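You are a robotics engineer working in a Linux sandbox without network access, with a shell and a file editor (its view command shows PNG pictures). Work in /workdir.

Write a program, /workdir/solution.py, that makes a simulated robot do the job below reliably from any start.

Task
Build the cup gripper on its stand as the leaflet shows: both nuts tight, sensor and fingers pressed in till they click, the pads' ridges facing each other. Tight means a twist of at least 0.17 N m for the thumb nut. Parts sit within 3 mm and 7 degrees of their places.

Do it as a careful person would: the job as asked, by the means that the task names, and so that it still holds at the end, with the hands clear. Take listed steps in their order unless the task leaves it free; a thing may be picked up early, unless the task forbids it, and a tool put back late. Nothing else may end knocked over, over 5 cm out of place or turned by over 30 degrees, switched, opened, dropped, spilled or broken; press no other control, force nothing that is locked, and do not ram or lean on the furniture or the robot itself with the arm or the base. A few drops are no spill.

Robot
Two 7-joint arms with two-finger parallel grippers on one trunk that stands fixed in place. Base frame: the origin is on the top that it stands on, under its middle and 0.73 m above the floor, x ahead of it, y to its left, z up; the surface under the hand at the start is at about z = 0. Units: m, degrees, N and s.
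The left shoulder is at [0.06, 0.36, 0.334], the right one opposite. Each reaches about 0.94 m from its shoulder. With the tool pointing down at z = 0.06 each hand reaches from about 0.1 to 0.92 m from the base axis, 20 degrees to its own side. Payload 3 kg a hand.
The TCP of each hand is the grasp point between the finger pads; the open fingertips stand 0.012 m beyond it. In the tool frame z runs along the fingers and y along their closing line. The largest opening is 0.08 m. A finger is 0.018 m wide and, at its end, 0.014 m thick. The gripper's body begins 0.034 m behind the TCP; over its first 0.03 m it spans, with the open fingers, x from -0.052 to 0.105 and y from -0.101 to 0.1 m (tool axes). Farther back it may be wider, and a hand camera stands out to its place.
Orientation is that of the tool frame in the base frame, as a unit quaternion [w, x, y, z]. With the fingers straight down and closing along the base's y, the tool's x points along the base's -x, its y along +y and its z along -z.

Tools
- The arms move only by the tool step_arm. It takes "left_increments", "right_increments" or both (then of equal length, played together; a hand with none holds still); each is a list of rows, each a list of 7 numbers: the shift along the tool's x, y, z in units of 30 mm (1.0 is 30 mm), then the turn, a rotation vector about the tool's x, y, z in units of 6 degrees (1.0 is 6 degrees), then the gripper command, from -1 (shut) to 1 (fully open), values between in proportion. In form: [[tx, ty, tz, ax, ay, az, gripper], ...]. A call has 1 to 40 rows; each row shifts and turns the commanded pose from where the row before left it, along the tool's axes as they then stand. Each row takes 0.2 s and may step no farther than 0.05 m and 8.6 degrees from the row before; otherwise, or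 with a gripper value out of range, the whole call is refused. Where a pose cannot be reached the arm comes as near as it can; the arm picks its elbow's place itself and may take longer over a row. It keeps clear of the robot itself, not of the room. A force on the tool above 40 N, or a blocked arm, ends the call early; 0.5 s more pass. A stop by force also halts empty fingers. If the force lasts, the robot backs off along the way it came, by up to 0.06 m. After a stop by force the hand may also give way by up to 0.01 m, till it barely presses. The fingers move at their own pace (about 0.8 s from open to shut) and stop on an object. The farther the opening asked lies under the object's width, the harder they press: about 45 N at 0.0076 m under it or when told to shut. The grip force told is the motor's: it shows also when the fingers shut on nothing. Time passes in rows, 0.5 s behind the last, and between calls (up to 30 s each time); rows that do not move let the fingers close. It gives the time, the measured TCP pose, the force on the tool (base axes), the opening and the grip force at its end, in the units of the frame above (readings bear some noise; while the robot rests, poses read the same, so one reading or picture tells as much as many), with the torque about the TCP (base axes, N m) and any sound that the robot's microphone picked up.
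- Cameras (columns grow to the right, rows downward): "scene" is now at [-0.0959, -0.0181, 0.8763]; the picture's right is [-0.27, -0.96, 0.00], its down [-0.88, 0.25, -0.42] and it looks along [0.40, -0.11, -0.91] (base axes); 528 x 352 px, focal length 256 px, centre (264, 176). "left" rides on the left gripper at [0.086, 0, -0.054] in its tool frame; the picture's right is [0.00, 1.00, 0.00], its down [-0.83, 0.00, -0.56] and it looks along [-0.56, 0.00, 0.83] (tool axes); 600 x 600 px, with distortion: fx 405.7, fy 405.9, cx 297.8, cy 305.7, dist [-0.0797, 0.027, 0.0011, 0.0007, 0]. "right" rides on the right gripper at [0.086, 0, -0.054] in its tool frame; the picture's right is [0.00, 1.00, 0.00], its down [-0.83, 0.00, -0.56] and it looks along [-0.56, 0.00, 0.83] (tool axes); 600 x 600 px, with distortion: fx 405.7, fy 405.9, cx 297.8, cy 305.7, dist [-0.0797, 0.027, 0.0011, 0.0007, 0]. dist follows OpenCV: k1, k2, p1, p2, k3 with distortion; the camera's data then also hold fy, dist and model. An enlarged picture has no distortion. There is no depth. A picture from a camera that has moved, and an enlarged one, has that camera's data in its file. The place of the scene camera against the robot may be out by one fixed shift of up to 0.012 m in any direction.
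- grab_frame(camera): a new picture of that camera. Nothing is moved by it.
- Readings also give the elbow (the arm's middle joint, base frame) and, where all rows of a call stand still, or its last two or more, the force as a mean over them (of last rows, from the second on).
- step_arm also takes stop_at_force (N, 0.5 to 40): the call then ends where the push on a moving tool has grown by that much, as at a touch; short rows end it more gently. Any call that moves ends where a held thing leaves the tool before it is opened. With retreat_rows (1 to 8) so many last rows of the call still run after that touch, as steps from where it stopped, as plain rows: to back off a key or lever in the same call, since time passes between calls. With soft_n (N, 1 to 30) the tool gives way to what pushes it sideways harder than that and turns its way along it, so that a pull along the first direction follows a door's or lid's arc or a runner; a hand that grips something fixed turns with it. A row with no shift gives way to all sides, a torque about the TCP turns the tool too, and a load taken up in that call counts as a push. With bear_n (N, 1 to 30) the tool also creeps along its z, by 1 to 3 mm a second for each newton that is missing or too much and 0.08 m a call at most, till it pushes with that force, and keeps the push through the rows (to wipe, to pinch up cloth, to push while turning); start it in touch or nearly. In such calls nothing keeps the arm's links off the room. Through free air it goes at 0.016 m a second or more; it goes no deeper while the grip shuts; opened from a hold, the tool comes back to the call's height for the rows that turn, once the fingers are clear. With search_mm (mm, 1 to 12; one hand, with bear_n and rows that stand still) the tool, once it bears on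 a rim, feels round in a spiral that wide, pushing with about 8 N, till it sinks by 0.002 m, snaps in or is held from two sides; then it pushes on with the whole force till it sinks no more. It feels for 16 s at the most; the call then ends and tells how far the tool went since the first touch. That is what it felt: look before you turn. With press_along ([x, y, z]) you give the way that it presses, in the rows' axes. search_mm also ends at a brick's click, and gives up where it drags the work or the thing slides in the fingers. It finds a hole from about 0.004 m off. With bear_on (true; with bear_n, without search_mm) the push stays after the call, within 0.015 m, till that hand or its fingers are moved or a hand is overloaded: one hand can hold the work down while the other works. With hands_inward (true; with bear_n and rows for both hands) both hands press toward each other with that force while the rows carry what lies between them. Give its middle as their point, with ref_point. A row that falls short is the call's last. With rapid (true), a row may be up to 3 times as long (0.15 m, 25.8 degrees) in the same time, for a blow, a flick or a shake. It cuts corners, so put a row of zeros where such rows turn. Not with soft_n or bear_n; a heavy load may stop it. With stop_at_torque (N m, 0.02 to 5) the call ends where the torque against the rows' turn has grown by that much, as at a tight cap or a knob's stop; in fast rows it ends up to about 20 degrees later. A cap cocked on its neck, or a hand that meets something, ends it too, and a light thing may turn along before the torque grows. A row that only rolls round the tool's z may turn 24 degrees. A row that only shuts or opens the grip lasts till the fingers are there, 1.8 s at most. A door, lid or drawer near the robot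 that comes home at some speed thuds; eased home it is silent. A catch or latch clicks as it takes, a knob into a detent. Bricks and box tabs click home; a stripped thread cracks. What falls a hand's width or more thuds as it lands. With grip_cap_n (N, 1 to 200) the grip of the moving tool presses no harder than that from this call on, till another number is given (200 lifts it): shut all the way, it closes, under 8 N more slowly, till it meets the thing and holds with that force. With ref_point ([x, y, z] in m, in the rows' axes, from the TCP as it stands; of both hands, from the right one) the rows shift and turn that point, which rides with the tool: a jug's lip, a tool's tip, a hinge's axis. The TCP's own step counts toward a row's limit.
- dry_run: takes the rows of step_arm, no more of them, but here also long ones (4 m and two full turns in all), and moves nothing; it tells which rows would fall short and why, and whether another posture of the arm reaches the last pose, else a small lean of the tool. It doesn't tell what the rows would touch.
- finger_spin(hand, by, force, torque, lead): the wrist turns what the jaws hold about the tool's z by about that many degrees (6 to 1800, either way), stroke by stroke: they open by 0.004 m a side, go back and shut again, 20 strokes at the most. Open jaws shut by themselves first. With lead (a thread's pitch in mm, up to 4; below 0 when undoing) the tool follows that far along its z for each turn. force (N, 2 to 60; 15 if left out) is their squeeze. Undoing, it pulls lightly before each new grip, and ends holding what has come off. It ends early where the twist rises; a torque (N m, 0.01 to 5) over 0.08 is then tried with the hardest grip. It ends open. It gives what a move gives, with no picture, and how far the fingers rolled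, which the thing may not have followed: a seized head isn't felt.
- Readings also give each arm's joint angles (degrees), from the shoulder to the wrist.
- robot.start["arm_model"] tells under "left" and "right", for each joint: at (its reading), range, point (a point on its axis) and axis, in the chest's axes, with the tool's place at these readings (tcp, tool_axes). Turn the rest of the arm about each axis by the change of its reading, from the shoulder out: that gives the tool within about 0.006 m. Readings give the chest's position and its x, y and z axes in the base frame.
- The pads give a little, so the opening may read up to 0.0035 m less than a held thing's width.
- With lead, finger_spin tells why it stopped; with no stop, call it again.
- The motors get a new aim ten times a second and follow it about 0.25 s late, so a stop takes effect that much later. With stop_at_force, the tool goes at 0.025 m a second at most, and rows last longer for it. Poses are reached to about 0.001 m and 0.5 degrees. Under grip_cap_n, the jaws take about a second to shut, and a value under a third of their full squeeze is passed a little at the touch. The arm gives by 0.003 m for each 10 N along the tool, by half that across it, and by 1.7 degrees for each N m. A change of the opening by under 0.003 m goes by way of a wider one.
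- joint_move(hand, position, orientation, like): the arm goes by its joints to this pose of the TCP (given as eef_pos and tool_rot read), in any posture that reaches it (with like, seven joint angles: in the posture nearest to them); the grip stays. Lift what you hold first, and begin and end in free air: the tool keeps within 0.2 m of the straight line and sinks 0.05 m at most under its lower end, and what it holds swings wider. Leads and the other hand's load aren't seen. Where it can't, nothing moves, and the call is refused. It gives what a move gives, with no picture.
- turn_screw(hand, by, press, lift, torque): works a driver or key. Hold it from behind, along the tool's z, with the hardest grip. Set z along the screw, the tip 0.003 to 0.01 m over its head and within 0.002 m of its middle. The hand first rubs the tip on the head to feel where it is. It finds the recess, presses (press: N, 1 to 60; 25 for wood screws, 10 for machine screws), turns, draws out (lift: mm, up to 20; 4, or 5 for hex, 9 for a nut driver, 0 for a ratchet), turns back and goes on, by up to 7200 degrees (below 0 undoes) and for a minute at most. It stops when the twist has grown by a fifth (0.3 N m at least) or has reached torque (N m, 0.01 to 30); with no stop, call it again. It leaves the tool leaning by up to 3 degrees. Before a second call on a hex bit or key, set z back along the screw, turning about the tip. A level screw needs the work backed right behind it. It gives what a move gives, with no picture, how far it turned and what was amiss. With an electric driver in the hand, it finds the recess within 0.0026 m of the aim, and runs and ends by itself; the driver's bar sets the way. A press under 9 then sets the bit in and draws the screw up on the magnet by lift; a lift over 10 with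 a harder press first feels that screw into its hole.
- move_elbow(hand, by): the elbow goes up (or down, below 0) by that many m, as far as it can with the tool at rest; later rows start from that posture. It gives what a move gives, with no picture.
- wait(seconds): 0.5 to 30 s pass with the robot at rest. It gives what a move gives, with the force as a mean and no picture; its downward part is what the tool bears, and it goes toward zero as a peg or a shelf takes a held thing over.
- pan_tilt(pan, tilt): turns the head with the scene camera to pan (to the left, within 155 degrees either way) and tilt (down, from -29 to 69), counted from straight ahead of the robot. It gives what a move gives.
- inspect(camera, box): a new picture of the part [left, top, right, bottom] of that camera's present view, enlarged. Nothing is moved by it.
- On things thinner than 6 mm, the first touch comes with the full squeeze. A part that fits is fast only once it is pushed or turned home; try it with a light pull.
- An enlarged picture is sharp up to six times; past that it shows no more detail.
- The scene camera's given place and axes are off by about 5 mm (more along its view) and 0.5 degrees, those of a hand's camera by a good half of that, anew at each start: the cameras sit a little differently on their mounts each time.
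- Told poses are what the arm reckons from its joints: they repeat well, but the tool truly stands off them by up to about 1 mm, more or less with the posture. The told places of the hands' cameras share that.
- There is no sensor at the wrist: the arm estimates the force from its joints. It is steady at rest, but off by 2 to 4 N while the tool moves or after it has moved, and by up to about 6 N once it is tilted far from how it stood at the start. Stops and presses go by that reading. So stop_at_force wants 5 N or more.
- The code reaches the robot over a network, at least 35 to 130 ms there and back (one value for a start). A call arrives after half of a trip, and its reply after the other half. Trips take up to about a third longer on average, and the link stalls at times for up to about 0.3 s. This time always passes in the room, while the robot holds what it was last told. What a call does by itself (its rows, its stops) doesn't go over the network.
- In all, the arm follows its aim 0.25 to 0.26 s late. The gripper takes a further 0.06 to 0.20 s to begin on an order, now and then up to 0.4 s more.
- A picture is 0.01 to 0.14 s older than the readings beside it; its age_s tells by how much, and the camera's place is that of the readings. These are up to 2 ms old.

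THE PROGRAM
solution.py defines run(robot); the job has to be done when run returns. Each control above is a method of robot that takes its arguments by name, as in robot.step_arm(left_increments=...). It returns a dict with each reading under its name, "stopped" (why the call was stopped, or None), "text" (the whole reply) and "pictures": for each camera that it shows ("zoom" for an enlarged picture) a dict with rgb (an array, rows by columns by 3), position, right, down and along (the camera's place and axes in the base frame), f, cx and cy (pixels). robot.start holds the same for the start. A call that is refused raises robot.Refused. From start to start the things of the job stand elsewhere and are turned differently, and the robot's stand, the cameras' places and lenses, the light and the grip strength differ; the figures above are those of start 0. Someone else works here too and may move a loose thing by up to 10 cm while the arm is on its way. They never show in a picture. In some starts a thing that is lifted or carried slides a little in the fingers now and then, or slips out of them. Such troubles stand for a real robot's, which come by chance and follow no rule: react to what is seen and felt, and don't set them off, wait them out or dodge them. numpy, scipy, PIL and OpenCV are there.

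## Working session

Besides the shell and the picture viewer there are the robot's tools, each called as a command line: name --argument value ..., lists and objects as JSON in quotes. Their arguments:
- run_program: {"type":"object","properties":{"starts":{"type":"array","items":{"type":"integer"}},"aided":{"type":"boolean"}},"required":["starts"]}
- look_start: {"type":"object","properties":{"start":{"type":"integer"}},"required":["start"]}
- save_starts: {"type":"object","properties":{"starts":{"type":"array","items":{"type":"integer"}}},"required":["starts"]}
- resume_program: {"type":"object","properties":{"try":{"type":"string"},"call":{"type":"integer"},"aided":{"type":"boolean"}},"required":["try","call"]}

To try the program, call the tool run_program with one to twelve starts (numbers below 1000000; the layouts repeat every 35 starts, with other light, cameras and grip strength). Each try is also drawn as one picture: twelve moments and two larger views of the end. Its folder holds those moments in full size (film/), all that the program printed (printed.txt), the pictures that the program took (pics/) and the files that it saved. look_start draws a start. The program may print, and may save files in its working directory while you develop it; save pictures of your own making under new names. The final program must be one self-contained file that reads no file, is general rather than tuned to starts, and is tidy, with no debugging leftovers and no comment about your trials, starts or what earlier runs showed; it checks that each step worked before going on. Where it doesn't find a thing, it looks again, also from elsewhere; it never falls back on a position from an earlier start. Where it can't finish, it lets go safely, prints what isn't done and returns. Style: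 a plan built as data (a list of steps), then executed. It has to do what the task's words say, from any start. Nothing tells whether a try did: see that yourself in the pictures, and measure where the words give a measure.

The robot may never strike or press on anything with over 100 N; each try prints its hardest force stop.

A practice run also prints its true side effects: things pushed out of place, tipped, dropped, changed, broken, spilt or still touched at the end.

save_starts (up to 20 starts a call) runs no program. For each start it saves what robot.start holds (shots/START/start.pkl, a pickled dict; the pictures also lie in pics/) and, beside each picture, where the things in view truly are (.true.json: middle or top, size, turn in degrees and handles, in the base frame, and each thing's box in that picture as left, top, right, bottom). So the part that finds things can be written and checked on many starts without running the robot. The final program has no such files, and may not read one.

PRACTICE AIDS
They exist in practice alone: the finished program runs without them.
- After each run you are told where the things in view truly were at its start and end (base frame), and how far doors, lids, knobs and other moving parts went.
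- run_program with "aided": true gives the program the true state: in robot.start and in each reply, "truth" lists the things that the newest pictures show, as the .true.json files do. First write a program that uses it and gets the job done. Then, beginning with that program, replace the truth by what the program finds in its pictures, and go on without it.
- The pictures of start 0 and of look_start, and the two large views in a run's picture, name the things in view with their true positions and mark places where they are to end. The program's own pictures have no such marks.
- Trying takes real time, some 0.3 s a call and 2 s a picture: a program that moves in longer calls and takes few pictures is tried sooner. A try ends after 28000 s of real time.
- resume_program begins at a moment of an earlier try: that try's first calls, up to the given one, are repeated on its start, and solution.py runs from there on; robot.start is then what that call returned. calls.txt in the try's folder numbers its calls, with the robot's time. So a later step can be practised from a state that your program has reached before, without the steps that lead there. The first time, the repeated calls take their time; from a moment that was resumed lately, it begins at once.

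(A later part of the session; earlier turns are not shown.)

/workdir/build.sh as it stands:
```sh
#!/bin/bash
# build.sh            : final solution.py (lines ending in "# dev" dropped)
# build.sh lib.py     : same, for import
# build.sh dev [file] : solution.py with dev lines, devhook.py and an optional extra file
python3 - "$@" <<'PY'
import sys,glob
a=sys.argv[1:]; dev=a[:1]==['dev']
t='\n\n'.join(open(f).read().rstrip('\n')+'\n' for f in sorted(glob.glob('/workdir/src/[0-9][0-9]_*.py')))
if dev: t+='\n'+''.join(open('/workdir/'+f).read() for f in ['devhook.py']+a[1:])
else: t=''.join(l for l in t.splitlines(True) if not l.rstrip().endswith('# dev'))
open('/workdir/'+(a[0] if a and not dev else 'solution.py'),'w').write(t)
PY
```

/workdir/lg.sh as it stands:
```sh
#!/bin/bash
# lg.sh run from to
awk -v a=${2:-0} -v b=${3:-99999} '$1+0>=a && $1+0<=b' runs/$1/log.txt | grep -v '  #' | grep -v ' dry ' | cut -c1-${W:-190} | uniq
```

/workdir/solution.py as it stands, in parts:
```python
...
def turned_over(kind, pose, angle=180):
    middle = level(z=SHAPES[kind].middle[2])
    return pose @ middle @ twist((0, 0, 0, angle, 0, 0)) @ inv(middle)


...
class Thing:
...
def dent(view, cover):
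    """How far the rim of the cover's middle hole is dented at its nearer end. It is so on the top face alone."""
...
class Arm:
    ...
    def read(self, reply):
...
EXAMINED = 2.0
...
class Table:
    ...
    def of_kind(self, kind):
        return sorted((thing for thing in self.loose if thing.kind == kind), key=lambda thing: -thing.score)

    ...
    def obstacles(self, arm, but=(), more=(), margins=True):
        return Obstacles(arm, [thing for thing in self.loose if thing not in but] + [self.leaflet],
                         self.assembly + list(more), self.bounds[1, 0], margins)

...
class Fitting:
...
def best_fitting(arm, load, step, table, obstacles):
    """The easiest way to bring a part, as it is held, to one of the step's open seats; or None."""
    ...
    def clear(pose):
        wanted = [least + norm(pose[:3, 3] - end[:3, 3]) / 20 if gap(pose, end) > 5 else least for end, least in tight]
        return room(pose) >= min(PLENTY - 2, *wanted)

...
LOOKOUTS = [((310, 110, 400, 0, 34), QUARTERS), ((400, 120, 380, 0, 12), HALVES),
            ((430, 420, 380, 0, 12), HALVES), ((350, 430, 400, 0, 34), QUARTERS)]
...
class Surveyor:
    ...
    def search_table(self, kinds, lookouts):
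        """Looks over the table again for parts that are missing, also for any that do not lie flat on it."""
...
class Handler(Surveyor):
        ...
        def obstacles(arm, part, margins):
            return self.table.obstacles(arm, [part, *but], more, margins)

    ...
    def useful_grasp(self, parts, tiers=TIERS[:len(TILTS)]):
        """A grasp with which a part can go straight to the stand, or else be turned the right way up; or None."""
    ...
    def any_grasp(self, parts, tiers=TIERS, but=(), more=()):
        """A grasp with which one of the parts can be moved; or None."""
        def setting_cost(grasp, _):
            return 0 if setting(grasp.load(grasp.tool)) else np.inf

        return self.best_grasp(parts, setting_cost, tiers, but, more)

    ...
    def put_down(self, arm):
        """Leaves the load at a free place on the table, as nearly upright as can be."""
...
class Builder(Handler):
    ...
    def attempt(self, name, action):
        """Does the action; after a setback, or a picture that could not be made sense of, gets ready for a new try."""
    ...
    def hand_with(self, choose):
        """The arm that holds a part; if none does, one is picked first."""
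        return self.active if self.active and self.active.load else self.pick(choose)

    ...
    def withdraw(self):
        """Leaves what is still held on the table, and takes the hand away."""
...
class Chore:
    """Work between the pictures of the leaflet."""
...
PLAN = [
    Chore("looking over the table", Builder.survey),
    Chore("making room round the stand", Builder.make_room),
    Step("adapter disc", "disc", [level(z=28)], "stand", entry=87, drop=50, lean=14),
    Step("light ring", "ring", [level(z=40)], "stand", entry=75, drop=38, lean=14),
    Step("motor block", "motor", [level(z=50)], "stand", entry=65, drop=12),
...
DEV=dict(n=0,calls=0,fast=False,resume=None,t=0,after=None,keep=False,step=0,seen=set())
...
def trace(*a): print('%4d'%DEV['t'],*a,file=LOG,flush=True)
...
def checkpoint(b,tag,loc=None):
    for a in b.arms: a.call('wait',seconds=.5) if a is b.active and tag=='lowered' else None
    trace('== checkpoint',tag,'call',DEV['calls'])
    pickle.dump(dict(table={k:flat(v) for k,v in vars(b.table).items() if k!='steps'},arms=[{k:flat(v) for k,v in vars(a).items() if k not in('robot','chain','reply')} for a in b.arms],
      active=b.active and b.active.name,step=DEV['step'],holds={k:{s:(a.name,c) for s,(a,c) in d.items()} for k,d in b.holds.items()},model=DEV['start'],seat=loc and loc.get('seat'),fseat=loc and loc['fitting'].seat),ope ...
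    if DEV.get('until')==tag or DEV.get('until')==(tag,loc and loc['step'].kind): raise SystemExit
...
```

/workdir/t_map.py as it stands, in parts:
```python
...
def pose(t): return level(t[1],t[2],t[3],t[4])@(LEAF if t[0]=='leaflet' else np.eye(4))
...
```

```bash
cd /workdir && cat src/75_builder.py src/80_plan.py
```

```text
# ---------------------------------------------------------------- building

TIGHT = 0.17
STROKE = 55.0
RUN_DOWN = 16
NUT_OPENING = 28.0
STAND_DOUBT = (0.6, 0.6, 0.25, 0.08, 0.08, 0.2)
TROUBLES = Setback, ValueError, cv2.error
NUDGES = [(0, 0), (0.9, 0), (-0.9, 0), (0, 0.9), (0, -0.9)]


class Builder(Handler):
    """Fits the parts and fastens them. `holds` tells by kind and side with which arm and pose a part was let go."""

    def __init__(self, robot, steps):
        super().__init__(robot, steps)
        self.holds = collections.defaultdict(dict)

    # ---- looking at the stand

    def refit_stand(self, arm, views):
        table = self.table
        runners = [thing.solid for thing in table.assembly if RUNS[thing.kind]]
        table.stand = fit([(view, screens + runners) for view, screens in views], table.firm, arm.stand, STAND_DOUBT)

    def sight_built(self, part, views):
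        """The pose in the base frame at which a built part shows now, and how well."""
        table = self.table
        others = [thing.seen_from(table.stand).solid for thing in table.built if thing is not part]
        expected = table.stand @ (part.seat if RUNS[part.kind] else part.pose)
        pose, score = fit_along([(view, screens + others) for view, screens in views], part.shape, expected,
                                (0.7, 0.7, 0, 0, 0, 0.7), RUNS[part.kind])
        trace("  sight", part.kind, describe(table.stand, 2), "off seat", offset(table.stand @ part.seat, pose)[[0, 1, 5]], round(score, 2))  # dev
        show("hover", views[-1][0], [Thing(part.kind, pose)], views[-1][1] + others)  # dev
        table.note_run(part, inv(table.stand) @ pose)
        return pose, score

    # ---- fitting

    def go_beside(self, arm, step, seat):
        """Takes the load to where the camera can look past it at the stand."""
        above = lifted(self.table.stand @ seat, step.entry + 30) @ inv(arm.load.pose)
        asides = [frame(way * self.table.stand[:3, 1]) @ above for way in (-step.aside, step.aside)]
        obstacles = self.table.obstacles(arm)
        for pose in sorted(asides, key=lambda pose: strain(arm, obstacles, pose)):
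            with contextlib.suppress(NoWay):
                return self.travel(arm, pose, onward=above)
        return self.travel(arm, above)

    def aim_at(self, arm, step, seat):
        """Brings the load over the seat. Gives the seat's pose as the camera shows it; None if the load has slid."""
        table, load, held = self.table, arm.load, arm.load.pose
        self.go_beside(arm, step, seat)
        self.check_load(arm)
        if not near(held, load.pose, 1.5, 3):
            return None
        views = [(arm.look(apply(table.stand, table.firm.corners)), arm.screens())]
        self.refit_stand(arm, views)
        show("aside", views[0][0], table.assembly, views[0][1])  # dev
        hover = lifted(table.stand @ seat, step.entry + 6) @ inv(load.pose)
        if not (arm.move(lifted(hover, 24), lifted(hover, 10)) and arm.move(hover, stride=4, stop_at_force=12)):
            raise Setback(f"the {step.kind} did not get over its seat")
        corners = np.vstack([apply(table.stand @ seat, load.shape.corners), load.seen_from(arm.pose).corners])
        view = arm.look(corners, 12)
        self.check_load(arm, view)
        if not near(held, load.pose, 1.5, 3):
            arm.move(lifted(hover, 24), stride=10)
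            return None
        views.append((view, arm.screens()))
        self.refit_stand(arm, views)
        base = min((thing for thing in table.built if thing.kind == step.onto), key=lambda thing: gap(thing.seat, seat))
        return self.sight_built(base, views)[0] @ inv(base.seat) @ seat

    def lower(self, arm, step, seat, drop):
        """Lowers the load into the seat, till it is `drop` above it. Tells whether it got there."""
        tool, enough = seat @ inv(arm.load.pose), drop + step.snap + 1.8
        arm.clicked = False
        if not arm.settle(lifted(tool, step.entry + 2)):
            return arm.clicked
        aim = lifted(arm.aim, -step.entry - 2)
        if arm.move(lifted(aim, max(step.entry - 5, drop + 0.3)), stride=1.5, stop_at_force=14):
            trace("  entered", arm.pose[:3, 3] - tool[:3, 3], arm.force)  # dev
            if step.entry - 5 > drop:
                arm.move(lifted(aim, drop + 0.3), stride=4 if step.entry > 25 else 1.5, stop_at_force=14)
        trace("  lowered", arm.pose[:3, 3] - tool[:3, 3], arm.force)  # dev
        if arm.still_holds() and arm.pose[2, 3] - tool[2, 3] > max(step.entry - 3, enough):
            arm.bear_down(10, search_mm=3)
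            trace("  searched", arm.pose[:3, 3] - tool[:3, 3], arm.force)  # dev
        return arm.still_holds() and arm.pose[2, 3] - tool[2, 3] < enough

    def fit_load(self, arm, step):
        """Fits the load and lets go of it. Gives its seat, or None where it cannot be fitted as it is held."""
        table, nudges = self.table, list(NUDGES)
        for _ in range(ATTEMPTS):
            fitting = best_fitting(arm, arm.load, step, table, table.obstacles(arm))
            if fitting is None or not nudges:
                break
            trace("  fitting", describe(fitting.seat), fitting.drop, round(fitting.cost))  # dev
            with contextlib.suppress(NoWay):
                seat = self.aim_at(arm, step, fitting.seat)
                if seat is None:
                    continue
                seat = frame((*table.stand[:2, :2] @ nudges.pop(0), 0)) @ seat
                if self.lower(arm, step, seat, fitting.drop):
                    checkpoint(self, "lowered", locals())  # dev
                    if step.fasten:
                        step.fasten(self, arm, seat)
                    self.holds[step.kind][fitting.seat[0, 3] > 0] = arm, arm.aim
                    self.let_go(arm)
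                    return fitting.seat
                self.check_grip(arm)
                fail_fast("not lowered")  # dev
                if not arm.move(lifted(seat, step.entry + 15) @ inv(arm.load.pose), stride=5, stop_at_force=25):
                    raise Setback(f"the {step.kind} is stuck")
        return None

    def verify(self, arm, step, seat):
        """Looks whether the part sits in its seat, if need be from other sides too, and if so counts it as built."""
        table, shape = self.table, SHAPES[step.kind]
        view = arm.look(apply(table.stand @ seat, shape.corners), 35)
        self.refit_stand(arm, [(view, arm.screens() + [(shape, table.stand @ seat)])])
        screens = arm.screens() + [thing.solid for thing in table.assembly]
        pose, score = fit_along([(view, screens)], shape, table.stand @ seat,
                                (1, 1, 0.7, 0.5, 0.5, 2 if LOOKS[step.kind].period > 90 else 0), RUNS[step.kind])
        trace("  seat", offset(table.stand @ seat, pose), round(score, 2), "stand", describe(table.stand, 2))  # dev
        show("seat", view, [Thing(step.kind, pose)], screens)  # dev
        if score > step.shows and is_seated(step.kind, table.stand @ seat, pose):
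            table.add_built(step.kind, seat, inv(table.stand) @ pose)
        else:
            print(f"{step.name}: the {step.kind} does not show in its seat")
            fail_fast("not in seat")  # dev
            self.account_for(Thing(step.kind, table.stand @ seat), fastened=True)

    # ---- fastening

    @staticmethod
    def stroke(arm, centre):
        """Grips the nut anew and turns it clockwise. Once it is tight, the fingers slip on it."""
        if arm.set_opening(NUT_OPENING) and arm.roll(centre, -STROKE) and arm.set_opening(0):
            if arm.width < NUT_OPENING - 9:
                raise Setback("the nut is not between the fingers")
            arm.roll(lifted(centre, -1), STROKE)

    def tighten(self, arm, centre):
        """Turns the nut till it takes more than the twist that is asked, and once more. Tells if it was slack."""
        for tried, margin in enumerate(np.linspace(1.3, 1.05, 14)):
            self.stroke(arm, centre)
            if arm.set_opening(NUT_OPENING) and arm.roll(centre, 0) and arm.feels_twist(float(margin * TIGHT)):
                self.stroke(arm, centre)
                arm.set_opening(NUT_OPENING)
                arm.roll(centre, 0)
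                return tried > 0
        raise Setback("the nut does not get tight")

    def screw_down(self, arm, seat):
        centre = GRIPS["nut"][0].tool(Thing("nut", seat), yaw_of(inv(seat) @ arm.aim @ POINTING_DOWN), 0)
        arm.roll(arm.aim, STROKE)
        for _ in range(RUN_DOWN):
            self.stroke(arm, centre)
        self.tighten(arm, centre)

    def come_back(self, arm, tool, opening):
        """Brings the open jaws round a part that they have fitted."""
        self.travel(arm, backed(tool, 50), opening)
        if not (arm.move(backed(tool, 30), stride=10) and arm.move(tool, stride=4, stop_at_force=12)):
            raise Setback("the fingers met something on the way to the stand")

    def retighten(self):
        """A nut that is turned down eases the other one. So each is tightened twice more, or till one was not slack."""
        nuts = list(self.holds["nut"].values()) * 2

        def turn():
            arm, centre = nuts[0]
            self.come_back(arm, centre, NUT_OPENING + 4)
            nuts[:] = nuts[1:] if self.tighten(arm, centre) else []
            arm.back_off()

        for _ in range(8):
            self.attempt("checking the nuts", turn)
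            if not nuts:
                return
        raise Setback("the nuts could not both be felt to be tight")

    def press_home(self, arm, _):
        arm.bear_down(8)
        self.check_grip(arm)

    def click_home(self, arm, _):
        for force in (10, 18, 28):
            if not arm.clicked:
                self.check_grip(arm)
                arm.bear_down(force)
        if not arm.clicked:
            raise Setback(f"the {arm.load.kind} did not click")

    # ---- setting the slides

    def pad_runs(self):
        """Looks across the rail. Gives, by side, how far each pad stands off its place along it."""
        table, arm = self.table, self.active or self.arms[0]
        across = wrap(yaw_of(table.stand) + 90 - arm.chain.bearing(table.stand), 180)
        for turn, tilt in itertools.product((0, -25, 25), (10, 30)):
            with contextlib.suppress(NoWay):
                self.travel(arm, arm.vantage(apply(table.stand, (0, 0, 140)), across + turn, tilt, 230), FULL_OPENING)
                views = [(arm.look(np.vstack([thing.corners for thing in table.assembly])), arm.screens())]
                self.refit_stand(arm, views)
                pads = [thing for thing in table.built if thing.kind == "pad"]
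                if all(self.sight_built(pad, views)[1] > 0.4 for pad in pads):
                    return {pad.seat[0, 3] > 0: pad.pose[0, 3] - pad.seat[0, 3] for pad in pads}
        raise Setback("the pads do not show on the fingers")

    def shift_pad(self, side, distance):
        """Takes hold of a pad and moves it along the rail, with its finger and its slide."""
        (arm, tool), opening = self.holds["pad"][side], GRIPS["pad"][0].width + 10
        self.come_back(arm, tool, opening)
        arm.set_opening(0)
        arm.move(frame(distance * self.table.stand[:3, 0]) @ arm.aim, stride=1, stop_at_force=15)
        trace("  shifted", round(distance, 1), (inv(self.table.stand) @ arm.pose - inv(self.table.stand) @ tool)[:3, 3], arm.force)  # dev
        arm.set_opening(opening)
        arm.back_off()

    def set_slides(self):
        """The work may have made a slide creep along the rail. If so, it is put back."""
        for allowed in (1.3, 1.3, 1.5, 1.7, 2.0, 2.3):
            checkpoint(self, "slides")  # dev
            side, creep = max(self.pad_runs().items(), key=lambda item: abs(item[1]))
            if abs(creep) < allowed:
                return
            self.attempt("setting the slides", lambda: self.shift_pad(side, -creep))
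        raise Setback("a slide does not stay in its place")

    # ---- setbacks

    def account_for(self, stray, fastened=False):
        """Looks for a stray part. It counts as built if it sits in its seat as it should, and else as loose."""
        table, step = self.table, self.table.steps[stray.kind]
        part = self.track_down(stray)
        if part is None:
            return
        pose, period = inv(table.stand) @ part.pose, LOOKS[part.kind].period
        for seat in table.open_seats(step) if fastened or not step.fasten else ():
            yaw = yaw_of(inv(seat) @ pose)
            seat = seat @ level(yaw=min(step.turns, key=lambda turn: abs(wrap(turn - yaw))) if period > 90 else yaw)
            if is_seated(part.kind, seat, pose):
                table.add_built(part.kind, seat, pose)
                return
        table.merge([part], table.loose)

    def recover(self, stray):
        """Brings the working hand into free air after a setback, and looks for a part that has gone astray."""
        arm = self.active
        low = arm is not None and arm.aim[2, 3] < 200
        if arm and arm.load:
            if not arm.still_holds() or low and not arm.move(lifted(arm.aim, 45), stride=5, stop_at_force=20):
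                stray = arm.load.seen_from(arm.pose)
                self.let_go(arm)
        elif low:
            arm.set_opening(max(arm.opening, arm.width + RELEASE * (arm.opening == 0)))
            here, behind = (self.table.obstacles(arm).hand_room(backed(arm.aim, way), arm.width) for way in (0, 50))
            if behind >= min(here, 0):
                arm.back_off()
        if stray:
            self.account_for(stray)

    def attempt(self, name, action):
        """Does the action; after a setback, or a picture that could not be made sense of, gets ready for a new try."""
        try:
            action()
        except TROUBLES as trouble:
            print(f"{name}: {trouble}")
            fail_fast(trouble)  # dev
            with contextlib.suppress(*TROUBLES):
                self.recover(getattr(trouble, "stray", None))

    # ---- the steps of the plan

    def hand_with(self, choose):
        """The arm that holds a part; if none does, one is picked first."""
        return self.active if self.active and self.active.load else self.pick(choose)

    def advance(self, step):
        """Fetches a part of the step and fits it; or else moves it, or what is in its way, to a better place.

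        Parts that cannot be taken as they seem to lie are forgotten, so that they are sought anew."""
        def choose():
            parts = self.table.of_kind(step.kind)[:self.table.expected[step.kind]]
            return (self.useful_grasp(parts) or self.any_grasp(parts)
                    or next(filter(None, map(self.clearing_grasp, parts)), None)
                    or self.any_grasp(parts, GRAZING_TIERS))

        try:
            arm = self.hand_with(choose)
        except NoWay:
            self.table.loose = [thing for thing in self.table.loose if thing.kind != step.kind]
            raise
        stage = self.stage(arm.load)
        seat = self.fit_load(arm, stage) if stage.kind == step.kind else None
        if seat is None:
            self.put_down(arm)
        elif stage is step:
            self.verify(arm, step, seat)
        else:
            self.table.loose.append(Thing(step.kind, self.table.stand @ seat, EXAMINED))

    def add_parts(self, step):
        table, searches = self.table, [LOOKOUTS, MORE_LOOKOUTS] * 3
        for arm in self.arms:
            arm.shunned.clear()
        for _ in range(ATTEMPTS * len(step.seats)):
            if not table.open_seats(step):
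                return
            checkpoint(self, step.kind)  # dev
            if table.of_kind(step.kind) or self.active and self.active.load:
                self.attempt(step.name, lambda: self.advance(step))
            elif searches:
                self.attempt(step.name, lambda: self.search_table([step.kind], searches.pop(0)))
            else:
                raise Setback(f"no {step.kind} is to be seen")
        if table.open_seats(step):
            raise Setback("it did not work in many attempts")

    def will_be_shut_in(self, part):
        """Whether the part gets harder to take once the parts before it are on the stand."""
        table = self.table
        earlier = list(itertools.takewhile(lambda kind: kind != part.kind, table.steps))
        more = [Thing(kind, table.stand @ seat) for kind in earlier for seat in table.open_seats(table.steps[kind])]
        gone = [thing for thing in table.loose if thing.kind in earlier]
        tier = next((tier for tier in TIERS if self.any_grasp([part], [tier], gone)), None)
        return tier is not None and not self.any_grasp([part], [tier], gone, more)

    def make_room(self):
        """Moves parts that lie close to the stand away while they can still be reached."""
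        table = self.table

        def choose():
            return self.any_grasp([thing for thing in table.loose if thing.kind in GRIPS and thing.kind != "finger"
                                   and gap(thing.pose, table.stand) < 190 and self.will_be_shut_in(thing)])

        for _ in range(ATTEMPTS):
            if not (self.active and self.active.load or choose()):
                return
            checkpoint(self, "room")  # dev
            self.attempt("making room", lambda: self.put_down(self.hand_with(choose)))

    def withdraw(self):
        """Leaves what is still held on the table, and takes the hand away."""
        for _ in range(3):
            if self.active and self.active.load:
                self.attempt("letting go", lambda: self.put_down(self.active))
        for _ in range(2):
            self.attempt("withdrawing", self.park)
# -------------------------------------------------------------------- plan

@dataclass(frozen=True)
class Step:
    """One picture of the leaflet.

    seats:  where its parts go, in the stand's frame (x along the rods)
    onto:   the part that guides them in
    entry:  how far above its seat a part meets that guide
    drop:   how far it may slide down by itself, where the hand cannot follow
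    snap:   the last bit of the way, which takes `fasten`
    turns:  the turns in the seat that make no difference
    lean:   how far from upright the hand may be
    aside:  how far to the side the part is held to look past it
    shows:  the least share of its edges that a picture of the seated part bears out
    rolls:  the turns of the hand that must be within reach
    via:    where a part that lies on its side is stood up first"""
    name: str
    kind: str
    seats: list
    onto: str
    entry: float
    drop: float = 2
    snap: float = 0
    fasten: object = None
    turns: tuple = (0, 180)
    lean: float = 26
    aside: float = 55
    shows: float = 0.55
    rolls: tuple = ()
    via: object = None

    def carry_out(self, builder):
        builder.add_parts(self)


@dataclass(frozen=True)
class Chore:
    """Work between the pictures of the leaflet."""
    name: str
    carry_out: object


def pair(x, z):
    return [level(-x, 0, z), level(x, 0, z, 180)]


LOOSELY = Step("standing the sensor up in its hole", "sensor", [level(z=102.3)], "cover", entry=6.7, drop=6, lean=50)
PLAN = [
    Chore("looking over the table", Builder.survey),
    Chore("making room round the stand", Builder.make_room),
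    Step("adapter disc", "disc", [level(z=28)], "stand", entry=87, drop=50, lean=14),
    Step("light ring", "ring", [level(z=40)], "stand", entry=75, drop=38, lean=14),
    Step("motor block", "motor", [level(z=50)], "stand", entry=65, drop=12),
    Chore("making room under the rail", Builder.make_room),
    Step("rail housing", "rail", [level(z=80)], "stand", entry=35, aside=85, shows=0.3),
    Step("pinion", "pinion", [level(z=88)], "motor", entry=10, drop=8, lean=14, shows=0.35),
    Step("toothed slides", "slide", pair(50, 88), "rail", entry=11, turns=(0,)),
    Step("end stops", "stop", pair(72.5, 88), "rail", entry=11),
    Step("cover plate", "cover", [level(z=99)], "stand", entry=16, aside=75),
    Step("thumb nuts", "nut", pair(ROD, 109), "stand", entry=6, snap=3.6, lean=3,
         fasten=Builder.screw_down, rolls=(-STROKE, STROKE)),
    Chore("checking the nuts", Builder.retighten),
    Step("cup sensor", "sensor", [level(z=100.5)], "cover", entry=8.5, snap=2, lean=40,
         fasten=Builder.click_home, via=LOOSELY),
    Step("fingers", "finger", pair(50, 95.7), "slide", entry=15, snap=2, lean=47, fasten=Builder.click_home),
    Step("cup pads", "pad", pair(50, 137.5), "finger", entry=30, snap=3, turns=(0,), fasten=Builder.press_home),
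    Chore("setting the slides", Builder.set_slides),
]


def run(robot):
    builder = Builder(robot, [step for step in PLAN if isinstance(step, Step)])
    builder = resumed(robot) or builder  # dev
    for done, step in enumerate(PLAN):
        if done < DEV["step"]: continue  # dev
        DEV["step"] = done  # dev
        try:
            step.carry_out(builder)
        except (*TROUBLES, robot.Refused) as trouble:
            fail_fast(trouble)  # dev
            print(f"Stopped at {step.name}: {trouble}. Not done: {', '.join(rest.name for rest in PLAN[done:])}.")
            break
    else:
        print("The cup gripper is built.")
    builder.withdraw()
```

```bash
cd /workdir && cat src/55_table.py src/37_locate.py; ./lg.sh 038_start451 0 100000 | grep -n -i -E "cover|flip" | head -30
```

```text
# --------------------------------------------------------------- the table

LIKELY = 0.22
SURE = 0.42
EXAMINED = 2.0
ROUND_THE_STAND = np.array([(-430.0, -640.0), (450.0, 640.0)])
SOCKETS = [level(x, 0, 12) for x in (-62, 62)]
RUNS = collections.defaultdict(int, slide=7, finger=7, pad=7)


def overlap(a, b):
    """Whether two things would stand in each other."""
    if norm(a.middle - b.middle) > a.shape.radius + b.shape.radius or abs(a.bottom - b.bottom) > RAISED:
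        return False
    small, large = sorted((a, b), key=lambda thing: thing.shape.radius)
    if not (is_flat(a.pose) and is_flat(b.pose)):
        return np.mean(large.shape.distance(apply(inv(large.pose), small.cloud)) < 0.5) > 0.25
    points = np.float32(small.cloud[::5, :2])
    outlines = [cv2.convexHull(np.float32(apply(large.pose, solid.corners)[:, :2])) for solid in large.shape.solids]
    covered = [any(cv2.pointPolygonTest(outline, point, True) > -1 for outline in outlines) for point in points]
    return np.mean(covered) > 0.25


def pierces(a, b):
    """Whether the one thing would reach well into the other anywhere."""
    return (norm(a.middle - b.middle) < a.shape.radius + b.shape.radius
            and b.shape.distance(apply(inv(b.pose), a.cloud)).min() < -2.5)


@dataclass(eq=False)
class Built(Thing):
    """A part on the stand: where it was seen and where it belongs, both in the stand's frame."""
    seat: np.ndarray = field(default_factory=level)


def is_seated(kind, seat, pose):
    along = np.clip(offset(seat, pose)[0], -RUNS[kind], RUNS[kind])
    return near(seat @ level(along), pose, 2.5, 5)


class Table:
    """What is known of the things on the table. `expected` counts the loose things of each kind that must be there.

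    The slides run freely along the rail, and with them the parts that they carry: RUNS tells how far."""

    def __init__(self, steps):
        self.steps = {step.kind: step for step in steps}
        self.expected = collections.Counter({step.kind: len(step.seats) for step in steps}, holder=1, notebook=1)
        self.loose, self.leaflet, self.stand = [], None, level(350)
        self.built = [Built("stand", level())]

    @property
    def assembly(self):
        return [thing.seen_from(self.stand) for thing in self.built]

    @property
    def bounds(self):
        """The least and the greatest x and y of the table's top."""
        return self.stand[:2, 3] + ROUND_THE_STAND

    @property
    def firm(self):
        """The stand with those parts on it that cannot run, in the stand's frame."""
        return Group([thing.solid for thing in self.built if not RUNS[thing.kind]])

    def of_kind(self, kind):
        return sorted((thing for thing in self.loose if thing.kind == kind), key=lambda thing: -thing.score)

    def all_found(self, kind):
        return sum(thing.score > SURE for thing in self.of_kind(kind)) >= self.expected[kind]

    def open_seats(self, step):
        return [seat for seat in step.seats
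                if not any(thing.kind == step.kind and gap(thing.seat, seat) < 5 for thing in self.built)]

    def berths(self, kind):
        """The places other than the table that are made for a part of that kind."""
        step = self.steps[kind]
        sockets = [holder.pose @ socket for holder in self.of_kind("holder") for socket in SOCKETS if kind == "finger"]
        return sockets + [self.stand @ seat for seat in self.open_seats(step) + (step.via.seats if step.via else [])]

    def can_rest(self, part):
        """Whether a part could lie so: on the table or on something else, and in nothing."""
        def distances(thing):
            return thing.shape.distance(apply(inv(thing.pose), part.cloud))

        borne = part.bottom < RAISED or any(distances(thing).min() < 4 for thing in self.loose + self.assembly)
        return (borne and within(part.middle, self.bounds) and np.mean(distances(self.leaflet) < 0) < 0.05
                and not any(overlap(part, thing) for thing in self.loose if thing.score > SURE))

    def add_built(self, kind, seat, pose):
        """Counts a part as built, given the pose in the stand's frame at which it was seen."""
        x, y, _, _, _, yaw = offset(seat, pose)
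        self.built.append(Built(kind, seat @ level(x, y, 0, yaw), seat=seat))
        self.expected[kind] -= 1
        self.note_run(self.built[-1], pose)

    def note_run(self, part, pose):
        """Where a part that can run was seen along the rail, there its slide is, with all that it carries."""
        for thing in self.built:
            if RUNS[part.kind] and RUNS[thing.kind] and gap(thing.seat, part.seat) < 5:
                thing.pose[0, 3] = pose[0, 3]

    def obstacles(self, arm, but=(), more=(), margins=True):
        return Obstacles(arm, [thing for thing in self.loose if thing not in but] + [self.leaflet],
                         self.assembly + list(more), self.bounds[1, 0], margins)

    def screens(self, arm):
        """What is sure to be there and may hide things from the arm's camera."""
        return arm.screens() + [thing.solid for thing in self.assembly + [self.leaflet]] + [(TRUNK[arm.name], level())]

    def known(self, arm):
        """The screens, and the loose things that were seen well."""
        return self.screens(arm) + [thing.solid for thing in self.loose if thing.score > SURE]

    def take_in(self, view, screens, kinds=None):
        """Brings the loose things up to date from a picture."""
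        kinds = kinds or set(+self.expected)
        found = without_rivals(view, [thing for kind in sorted(kinds - {"finger"})
                                      for thing in detect(view, kind, screens, self.bounds)
                                      if thing.score > LIKELY and within(thing.middle, self.bounds)])
        found += [pin_down(view, "finger", holder.pose @ socket, screens, 2, (0,))
                  for holder in found if holder.kind == "holder" for socket in SOCKETS]
        self.merge(found, [thing for thing in self.loose if not is_gone(view, thing, screens)])
        if "sensor" in kinds and not self.all_found("sensor"):
            supports = [thing for thing in self.loose if thing.shape.radius > 25] + self.assembly[:1]
            self.merge(detect_perched_sensor(view, supports, screens), self.loose)

    def merge(self, found, known):
        """Keeps the best of what was just found and what was known, and no doubtful things beyond those expected."""
        def clashes(thing, other):
            dubious = thing.kind == other.kind or len(self.of_kind(thing.kind)) >= self.expected[thing.kind]
            return overlap(thing, other) or dubious and pierces(thing, other)

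        self.loose = []
        for thing in sorted(found + known, key=lambda thing: -weight(thing) * (1.4 if thing in found else 1)):
            if thing.score > LIKELY and not any(clashes(thing, other) for other in self.loose):
                self.loose.append(thing)
        self.loose = [thing for thing in self.loose if thing.score > SURE or not self.all_found(thing.kind)]
# ------------------------------------------------- finding a part that fell

HIGHEST_REST = 135.0
FREE = (4, 4, 4, 12, 12, 12)
STEEP = [SHAPES["leaflet"], *TRUNK.values()]


def novelty(view, kind, screens):
    """Two masks: what looks like that kind though no known thing explains it, and where the part may be at all."""
    like = likeness(view, LOOKS[kind]) > 0.5
    novel, covered = like.copy(), np.zeros_like(like)
    for body, pose in screens:
        for solid in body.solids:
            mask = silhouette(view, Body([solid]), pose)
            covered |= mask > 0
            if mask.any() and (body in STEEP or like[mask > 0].mean() > 0.3):
                novel &= cv2.dilate(mask, np.ones((5, 5))) == 0
    return cv2.morphologyEx(np.uint8(novel), cv2.MORPH_OPEN, np.ones((3, 3))), np.uint8(covered | like)


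def suspects(view, kind, screens, bounds):
    """What may be a stray part of that kind: how well its size suits, and the line of sight to it (two points)."""
    _, _, stats, centres = cv2.connectedComponentsWithStats(novelty(view, kind, screens)[0])
    found, ends = [], [view.on_level(centres[1:], z) for z in (0, HIGHEST_REST)]
    for area, foot, head in zip(stats[1:, cv2.CC_STAT_AREA], *ends):
        size = area / (1.1 * SHAPES[kind].radius * view.scale(foot)) ** 2
        if 0.12 < size < 5 and within(foot, bounds):
            found.append((min(size, 1 / size), np.array([foot, head])))
    view.cache.clear()
    return found


def plumb_line(thing):
    return np.array([(*thing.middle[:2], z) for z in (0, HIGHEST_REST)])


def cross(a, b):
    """Whether two lines of sight meet."""
    return norm(np.linspace(*a, 30) - np.linspace(*b, 30), axis=1).min() < 15


def attraction(view, kind, screens, point):
    """A map that is 1 on what is novel and 1/2 where the part may hide, and that slopes away from both."""
    novel, possible = (distances_from(mask) / view.scale(point) for mask in novelty(view, kind, screens))
    return np.maximum(1 / (1 + np.minimum(novel, 1e4) / 4), 0.5 / (1 + np.minimum(possible, 1e4) / 4))


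def covering_poses(views, kind, sight, count=24):
    """Poses near the line of sight in which the part covers what is novel in all the (view, screens) pairs."""
    shape, chance = SHAPES[kind], np.random.default_rng(0)
    points = chance.choice(shape.cloud, 60) - shape.middle
    maps = [(view, attraction(view, kind, screens, sight[0])) for view, screens in views]

    def merit(states):
        world = states[:, None, :3] + points @ Rotation.from_rotvec(states[:, 3:]).inv().as_matrix()
        return (np.mean([sample(values, view.project(world)).mean(axis=1) for view, values in maps], axis=0)
                + 0.03 * np.minimum(world[..., 2].min(axis=1), 0))

    places = np.linspace(*sight, 4000) + chance.normal(0, shape.radius / 4, (4000, 3))
    states = np.c_[places, Rotation.random(4000, chance).as_rotvec()]
    merits = merit(states)
    for stride in np.geomspace(0.5, 0.02, 70):
        trials = states + stride * chance.normal(size=states.shape) * np.repeat((shape.radius / 2, 1), 3)
        gains = merit(trials) - merits
        states[gains > 0], merits = trials[gains > 0], merits + np.maximum(gains, 0)
        best = np.argsort(-merits)[:max(150, int(0.88 * len(merits)))]
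        states, merits = states[best], merits[best]
    poses = []
    for state in states:
        pose = most_upright(kind, frame(state[:3], rotation(np.degrees(state[3:]))) @ frame(-shape.middle))
        if len(poses) < count and not any(near(pose, other, 4, 12) for other in poses):
            poses.append(pose)
    return poses


@functools.lru_cache
def all_rests(kind):
    """The ways in which a part can lie on the table."""
    shape, found = SHAPES[kind], {}
    period = 1 if isinstance(shape.solids[0], Cylinder) else LOOKS[kind].period
    for x, y, z, _ in ConvexHull(shape.corners).equations:
        pose = aligning((x, y, z), (0, 0, -1))
        pose = lifted(pose, -lowest(shape, pose))
        corners, centre = apply(pose, shape.corners), apply(pose, shape.cloud.mean(axis=0))
        feet = cv2.convexHull(np.float32(corners[corners[:, 2] < 0.3, :2]))
        if cv2.pointPolygonTest(feet, centre[:2], True) > 0 and not (kind in LOOK_ALIKES and z > 0.5):
            found.setdefault((round(z, 1), round(np.degrees(np.arctan2(y, x))) % period * (abs(z) < 0.999)), pose)
    return list(found.values())


def grounded(shape, pose):
    """The pose, set flat on the table if it is all but so."""
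    middle = frame(apply(pose, shape.middle))
    flat = middle @ aligning(pose[:3, :3] @ np.round(pose[2, :3]), (0, 0, 1)) @ inv(middle) @ pose
    flat = lifted(flat, -lowest(shape, flat))
    return flat if abs(apply(flat, shape.corners) - apply(pose, shape.corners)).max() < 3 else pose


def locate(views, kind, sight, guesses):
    """The part, lying in any way, near the line of sight or at one of the guessed poses; with a score from 0 to 1."""
    shape = SHAPES[kind]

    def fitted(pose):
        pose = fit(views, shape, pose, FREE, (3, 2.5, 2, 1.5, 1, 0.7, 0.5, 0.5))
        shown = np.mean(sorted(rating(view, kind, pose, screens) for view, screens in views)[-2:])
        afloat = max(abs(lowest(shape, pose)) - 0.5, 0) * (lowest(shape, pose) < RAISED)
        return Thing(kind, grounded(shape, pose), shown / (1 + afloat / 10))

    def score(pose):
        return sum(edge_score(view, shape, pose, screens, 1) for view, screens in views)

    bounds = sight[0, :2] + (2 * shape.radius + 80) * np.array([[-1], [1]])
    flat = [thing.pose for view, screens in views for thing in detect(view, kind, screens, bounds, 1, all_rests(kind))]
    best = max(map(fitted, covering_poses(views, kind, sight) + guesses + flat), key=weight)
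    spun = max((best.pose @ level(yaw=yaw) for yaw in range(0, 360, 4)), key=score)
    best = max(best, fitted(spun), key=weight)
    return Thing(kind, grounded(shape, most_upright(kind, best.pose)), best.score)
5: 158 found pad(475,-290,-67|0.79) rail(350,296,4|0.74) slide(351,-123,-82|0.64) holder(505,-43,83|0.65) slide(250,46,85|0.75) notebook(660,615,102|0.44) motor(560,423,148|0.73) cover(227,203
7: 158 == checkpoint cover call 110
8: 158 grasp right cover(227,203,-38|2.00) [227 203 14 yaw 141 tilt 0] 0 66.0 71
13: 184   put cover(290,-60,-37|0.60) [-0.  0. -1. 10.] [290 -60 14 yaw 141 tilt 0]
15: 198 == checkpoint cover call 139
16: 198 grasp right cover(290,-60,-37|0.60) [306 -72 15 yaw 142 tilt -12] 0 66.0 82
17: 201 grasp right cover(290,-60,-38|0.83) [290 -60 14 yaw 141 tilt 0] 0 66.0 71
19: 214   WAYUP cover [np.float64(0.29), np.float64(0.43)]
22: 220 READY cover
24: 220   put cover(290,-60,-38|0.60) [0. 0. 1. 0.] [290 -60 15 yaw 141 tilt 0]
```

```bash
cd /workdir && cat > x_flip2.py <<'EOF'
DEV.update(fast=False,keep=False,most=40)
def flips(b):
    T=b.table
    for kind in ('cover',):
        t=T.of_kind(kind)[0]; T.loose.remove(t); T.loose.append(Thing(kind,turned_over(kind,t.pose),EXAMINED)); b.strays.add(kind)
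        ready=[]; forced=[1]
        def choose():
            parts=T.of_kind(kind)[:1]
            return b.useful_grasp(parts) or b.any_grasp(parts)
        def act():
            arm=b.hand_with(choose)
            if best_fitting(arm,arm.load,T.steps[kind],T,T.obstacles(arm)): ready.append(1); trace('READY',kind); print('ready',kind)
            b.put_down(arm)
            if forced and T.loose[-1].pose[2,2]<-0.9: T.loose[-1].score=EXAMINED
            else: forced.clear()
        for i in range(12):
            checkpoint(b,kind)
            if T.of_kind(kind) or b.active and b.active.load: b.attempt('flip',act)
            else: b.attempt('search',lambda: b.search_table([kind],LOOKOUTS))
            if ready: break
    b.withdraw(); raise SystemExit
PLAN.insert(1,Chore('flips',flips))
_iud=is_upside_down
def is_upside_down(views,part):
    trace('  WAYUP',part.kind,[round(dent(v,part),2) for v,_ in views] if part.kind=='cover' else '')
    return _iud(views,part)
EOF
./build.sh dev x_flip2.py && python -c "import ast;ast.parse(open('solution.py').read())"
```

```text
(no output)
```

run_program --starts '[455,469,451,473]'

```text
start 455: the program ran to its end; ended at 460 s after 304 calls; force stops 0; side effects: none; picture: runs/039_start455/film.png
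truly, at the start (base frame, m): adapter disc middle [0.175, 0.194, 0.006], turned 123.0 degrees; light ring middle [0.119, -0.137, 0.005], turned -163.0 degrees; motor block middle [0.263, 0.143, 0.024], turned -89.0 degrees; rail housing middle [0.371, 0.05, 0.009], turned -68.0 degrees; cover plate middle [0.368, 0.192, 0.005], turned -87.0 degrees; toothed slide middle [0.348, -0.486, 0.011], turned 99.0 degrees; end stop middle [0.454, 0.116, 0.011], turned -168.0 degrees; toothed slide middle [0.254, -0.212, 0.011], turned -82.0 degrees; end stop middle [0.495, 0.157, 0.011], turned -41.0 degrees; cup pad middle [0.317, -0.329, 0.017], turned 147.0 degrees; thumb nut middle [0.451, -0.126, 0.008], turned 8.0 degrees; gripper finger middle [0.426, -0.29, 0.048], turned -80.0 degrees; thumb nut middle [0.488, -0.027, 0.008], turned -160.0 degrees; gripper finger middle [0.448, -0.412, 0.048], turned -80.0 degrees; leaflet middle [0.662, -0.052, 0.133], turned -95.0 degrees; parts holder middle [0.437, -0.351, 0.012], turned -80.0 degrees
truly, at the end (base frame, m): adapter disc middle [0.175, 0.194, 0.006], turned 123.0 degrees; light ring middle [0.119, -0.137, 0.005], turned -163.0 degrees; motor block middle [0.263, 0.143, 0.024], turned -89.0 degrees; rail housing middle [0.371, 0.05, 0.009], turned -68.0 degrees; cover plate middle [0.201, 0.0, 0.005], turned -178.0 degrees; toothed slide middle [0.348, -0.486, 0.011], turned 99.0 degrees; end stop middle [0.454, 0.116, 0.011], turned -168.0 degrees; toothed slide middle [0.254, -0.212, 0.011], turned -82.0 degrees; end stop middle [0.495, 0.157, 0.011], turned -41.0 degrees; cup pad middle [0.317, -0.329, 0.017], turned 147.0 degrees; thumb nut middle [0.451, -0.126, 0.008], turned 8.0 degrees; gripper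 finger middle [0.426, -0.29, 0.048], turned -80.0 degrees; thumb nut middle [0.488, -0.027, 0.008], turned -160.0 degrees; gripper finger middle [0.448, -0.412, 0.048], turned -80.0 degrees
flip: the cover is not the right way up
ready cover

start 469: the program ran to its end; ended at 402 s after 285 calls; force stops 0; side effects: none; picture: runs/039_start469/film.png
truly, at the start (base frame, m): adapter disc middle [0.253, 0.225, 0.006], turned 29.0 degrees; light ring middle [0.346, 0.225, 0.005], turned 103.0 degrees; motor block middle [0.135, 0.23, 0.024], turned 171.0 degrees; rail housing middle [0.261, 0.059, 0.009], turned 82.0 degrees; cover plate middle [0.502, 0.16, 0.005], turned -111.0 degrees; pinion middle [0.471, 0.04, 0.005], turned 169.0 degrees; toothed slide middle [0.246, -0.127, 0.011], turned 18.0 degrees; cup pad middle [0.353, -0.185, 0.017], turned 81.0 degrees; toothed slide middle [0.445, -0.347, 0.011], turned -63.0 degrees; cup pad middle [0.098, -0.198, 0.017], turned -59.0 degrees; thumb nut middle [0.343, -0.033, 0.008], turned -100.0 degrees; gripper finger middle [0.48, -0.079, 0.048], turned -93.0 degrees; gripper finger middle [0.474, -0.203, 0.048], turned -93.0 degrees; cup sensor middle [0.51, -0.353, 0.016], turned -40.0 degrees; leaflet middle [0.679, -0.038, 0.133], turned -87.0 degrees; parts holder middle [0.477, -0.141, 0.012], turned -93.0 degrees
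truly, at the end (base frame, m): adapter disc middle [0.253, 0.225, 0.006], turned 29.0 degrees; light ring middle [0.346, 0.225, 0.005], turned 103.0 degrees; motor block middle [0.135, 0.23, 0.024], turned 171.0 degrees; rail housing middle [0.261, 0.059, 0.009], turned 82.0 degrees; cover plate middle [0.5, 0.241, 0.005], turned 69.0 degrees; pinion middle [0.471, 0.04, 0.005], turned 169.0 degrees; toothed slide middle [0.246, -0.127, 0.011], turned 18.0 degrees; cup pad middle [0.353, -0.185, 0.017], turned 81.0 degrees; toothed slide middle [0.445, -0.347, 0.011], turned -63.0 degrees; cup pad middle [0.098, -0.198, 0.017], turned -59.0 degrees; gripper finger middle [0.48, -0.079, 0.048], turned -93.0 degrees; gripper finger middle [0.474, -0.203, 0.048], turned -93.0 degrees
flip: the cover is not the right way up
ready cover

start 451: the program ran to its end; ended at 437 s after 307 calls; force stops 0; side effects: none; picture: runs/039_start451/film.png
truly, at the start (base frame, m): adapter disc middle [0.117, 0.227, 0.006], turned 13.0 degrees; light ring middle [0.322, 0.455, 0.005], turned 7.0 degrees; motor block middle [0.561, 0.423, 0.024], turned 146.0 degrees; rail housing middle [0.351, 0.296, 0.009], turned -176.0 degrees; cover plate middle [0.227, 0.204, 0.005], turned 142.0 degrees; pinion middle [0.449, 0.124, 0.005], turned -50.0 degrees; toothed slide middle [0.356, -0.157, 0.011], turned 97.0 degrees; end stop middle [0.48, 0.305, 0.011], turned 64.0 degrees; cup pad middle [0.477, -0.294, 0.017], turned 111.0 degrees; toothed slide middle [0.254, 0.081, 0.011], turned -95.0 degrees; end stop middle [0.36, 0.535, 0.011], turned -146.0 degrees; cup pad middle [0.19, -0.031, 0.017], turned 85.0 degrees; thumb nut middle [0.551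, -0.227, 0.008], turned -105.0 degrees; gripper finger middle [0.514, 0.019, 0.048], turned -97.0 degrees; thumb nut middle [0.219, -0.187, 0.008], turned -98.0 degrees; gripper finger middle [0.499, -0.104, 0.048], turned -97.0 degrees
truly, at the end (base frame, m): adapter disc middle [0.117, 0.227, 0.006], turned 13.0 degrees; light ring middle [0.322, 0.455, 0.005], turned 7.0 degrees; motor block middle [0.561, 0.423, 0.024], turned 146.0 degrees; rail housing middle [0.351, 0.296, 0.009], turned -176.0 degrees; cover plate middle [0.29, -0.301, 0.005], turned -154.0 degrees; pinion middle [0.449, 0.124, 0.005], turned -50.0 degrees; toothed slide middle [0.356, -0.157, 0.011], turned 97.0 degrees; end stop middle [0.48, 0.305, 0.011], turned 64.0 degrees; cup pad middle [0.477, -0.294, 0.017], turned 111.0 degrees; toothed slide middle [0.254, 0.081, 0.011], turned -95.0 degrees; end stop middle [0.36, 0.535, 0.011], turned -146.0 degrees; cup pad middle [0.19, -0.031, 0.017], turned 85.0 degrees; thumb nut middle [0.551, -0.227, 0.008], turned -105.0 degrees; gripper finger middle [0.514, 0.019, 0.048], turned -97.0 degrees; thumb nut middle [0.219, -0.187, 0.008], turned -98.0 degrees; gripper finger middle [0.499, -0.104, 0.048], turned -97.0 degrees
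flip: the cover is not the right way up
ready cover

start 473: the program ran to its end; ended at 409 s after 312 calls; force stops 0; side effects: none; picture: runs/039_start473/film.png
truly, at the start (base frame, m): adapter disc middle [0.223, -0.009, 0.006], turned -51.0 degrees; light ring middle [0.175, 0.158, 0.005], turned -42.0 degrees; motor block middle [0.302, 0.45, 0.024], turned 113.0 degrees; rail housing middle [0.279, 0.308, 0.009], turned 94.0 degrees; cover plate middle [0.435, 0.07, 0.005], turned -173.0 degrees; toothed slide middle [0.333, -0.117, 0.011], turned 83.0 degrees; cup pad middle [0.339, -0.327, 0.017], turned -105.0 degrees; toothed slide middle [0.366, -0.449, 0.011], turned 111.0 degrees; cup pad middle [0.212, -0.142, 0.017], turned -151.0 degrees; gripper finger middle [0.425, -0.161, 0.048], turned -90.0 degrees; gripper finger middle [0.425, -0.285, 0.048], turned -90.0 degrees; cup sensor middle [0.485, -0.204, 0.007], turned 78.0 degrees; leaflet middle [0.64, 0.049, 0.133], turned -93.0 degrees; parts holder middle [0.425, -0.223, 0.012], turned -90.0 degrees
truly, at the end (base frame, m): adapter disc middle [0.223, -0.009, 0.006], turned -51.0 degrees; light ring middle [0.175, 0.158, 0.005], turned -42.0 degrees; motor block middle [0.302, 0.45, 0.024], turned 113.0 degrees; rail housing middle [0.279, 0.308, 0.009], turned 94.0 degrees; cover plate middle [0.56, -0.301, 0.005], turned -84.0 degrees; toothed slide middle [0.333, -0.117, 0.011], turned 83.0 degrees; cup pad middle [0.339, -0.327, 0.017], turned -105.0 degrees; toothed slide middle [0.366, -0.449, 0.011], turned 111.0 degrees; cup pad middle [0.212, -0.142, 0.017], turned -151.0 degrees; gripper finger middle [0.425, -0.161, 0.048], turned -90.0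 degrees; gripper finger middle [0.425, -0.285, 0.048], turned -90.0 degrees
flip: the cover is not the right way up
ready cover
```

```bash
cd /workdir; for s in 455 469 451 473; do echo == $s; ./lg.sh 039_start$s 0 100000 | grep -E "WAYUP|put|READY|Setback|not " | cut -c1-170 | head -20; done
```

```text
== 455
 178   put cover(560,-394,-70|0.60) [ 1.  0.  0. 32.] [560 -400 52 yaw -86 tilt 76]
 243   put cover(200,0,3|0.60) [ 0. -0.  1.  0.] [221 1 30 yaw 3 tilt 58]
 294   WAYUP cover [np.float64(0.0), np.float64(0.02)]
 294 SETBACK the cover is not the right way up
 322   put cover(260,55,-44|0.60) [ 1.  0. -0. 32.] [260 49 53 yaw -87 tilt 77]
 381   put cover(200,0,2|0.60) [-0.  0.  1.  0.] [220 1 30 yaw 2 tilt 58]
 432   WAYUP cover [np.float64(0.25), np.float64(0.31)]
 437 READY cover
 437   put cover(200,0,1|0.60) [-0. -0.  1.  0.] [200 0 14 yaw 1 tilt 0]
== 469
 188   put cover(555,271,-116|0.60) [-1. -0. -0. 32.] [548 274 54 yaw 159 tilt 68]
 252   put cover(530,270,-80|0.60) [0. 0. 1. 0.] [526 289 30 yaw 99 tilt 58]
 290   WAYUP cover [np.float64(-0.02), np.float64(0.04)]
 290 SETBACK the cover is not the right way up
 311   put cover(531,274,66|0.60) [ 1. -0. -0. 32.] [533 280 53 yaw 68 tilt 77]
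 350   put cover(500,240,68|0.60) [-0.  0.  1.  0.] [506 258 30 yaw 68 tilt 58]
 378   WAYUP cover [np.float64(0.26), np.float64(0.34)]
 383 READY cover
 383   put cover(500,240,69|0.60) [ 0. -0.  1.  0.] [499 240 14 yaw 69 tilt 0]
== 451
 185   put cover(290,-60,-37|0.60) [ 0.  0. -1. 10.] [290 -59 14 yaw 142 tilt 0]
 217   put cover(315,-61,87|0.60) [ 1.  0. -0. 32.] [309 -64 54 yaw -157 tilt 77]
 264   put cover(410,-60,142|0.60) [ 0. -0.  1.  0.] [394 -47 30 yaw 142 tilt 58]
 300   WAYUP cover [np.float64(0.05), np.float64(0.06)]
 300 SETBACK the cover is not the right way up
 322   put cover(409,-94,-129|0.60) [ 1. -0.  0. 32.] [408 -100 52 yaw -95 tilt 77]
 374   put cover(290,-300,24|0.60) [ 0. -0.  1.  0.] [309 -291 30 yaw 24 tilt 58]
 405   WAYUP cover [np.float64(0.17), np.float64(0.27)]
 410 READY cover
 410   put cover(290,-300,25|0.60) [0. 0. 1. 0.] [289 -300 15 yaw 26 tilt 12]
== 473
 188   put cover(440,330,-172|0.60) [-0. -0. -1. 10.] [440 330 14 yaw 7 tilt 0]
 218   put cover(560,-304,149|0.60) [ 1. -0. -0. 32.] [561 -310 54 yaw -82 tilt 77]
 267   put cover(560,-300,-83|0.60) [-0. -0.  1.  0.] [562 -319 30 yaw -83 tilt 57]
 293   WAYUP cover [np.float64(-0.0), np.float64(0.03)]
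 293 SETBACK the cover is not the right way up
 318   put cover(560,-334,-82|0.60) [ 1. -0. -0. 32.] [561 -341 53 yaw -83 tilt 77]
 357   put cover(560,-300,-83|0.60) [-0.  0.  1.  0.] [562 -325 29 yaw -83 tilt 57]
 384   WAYUP cover [np.float64(0.22), np.float64(0.27)]
 389 READY cover
 389   put cover(560,-300,-83|0.60) [ 0. -0.  1.  0.] [560 -300 14 yaw -83 tilt 0]
```

```bash
cd /workdir && ./build.sh && grep -n -E "# dev|trace\(|show\(|DEV|checkpoint|fail_fast|open\(" solution.py | head; wc -l solution.py; OMP_NUM_THREADS=1 python -c "import solution; print(len(solution.PLAN))"; head -20 solution.py; cp solution.py v/solution_v12.py
```

```text
2686 solution.py
17
"""Builds the cup gripper on its stand.

Lengths are in millimetres and angles in degrees, except in the calls to the robot.
"""
import collections
import contextlib
import functools
import itertools
from dataclasses import dataclass, field

import cv2
import numpy as np
from numpy.linalg import inv, norm
from scipy.ndimage import minimum_filter1d
from scipy.optimize import least_squares
from scipy.spatial import ConvexHull, cKDTree
from scipy.spatial.transform import Rotation

cv2.setNumThreads(1)
```

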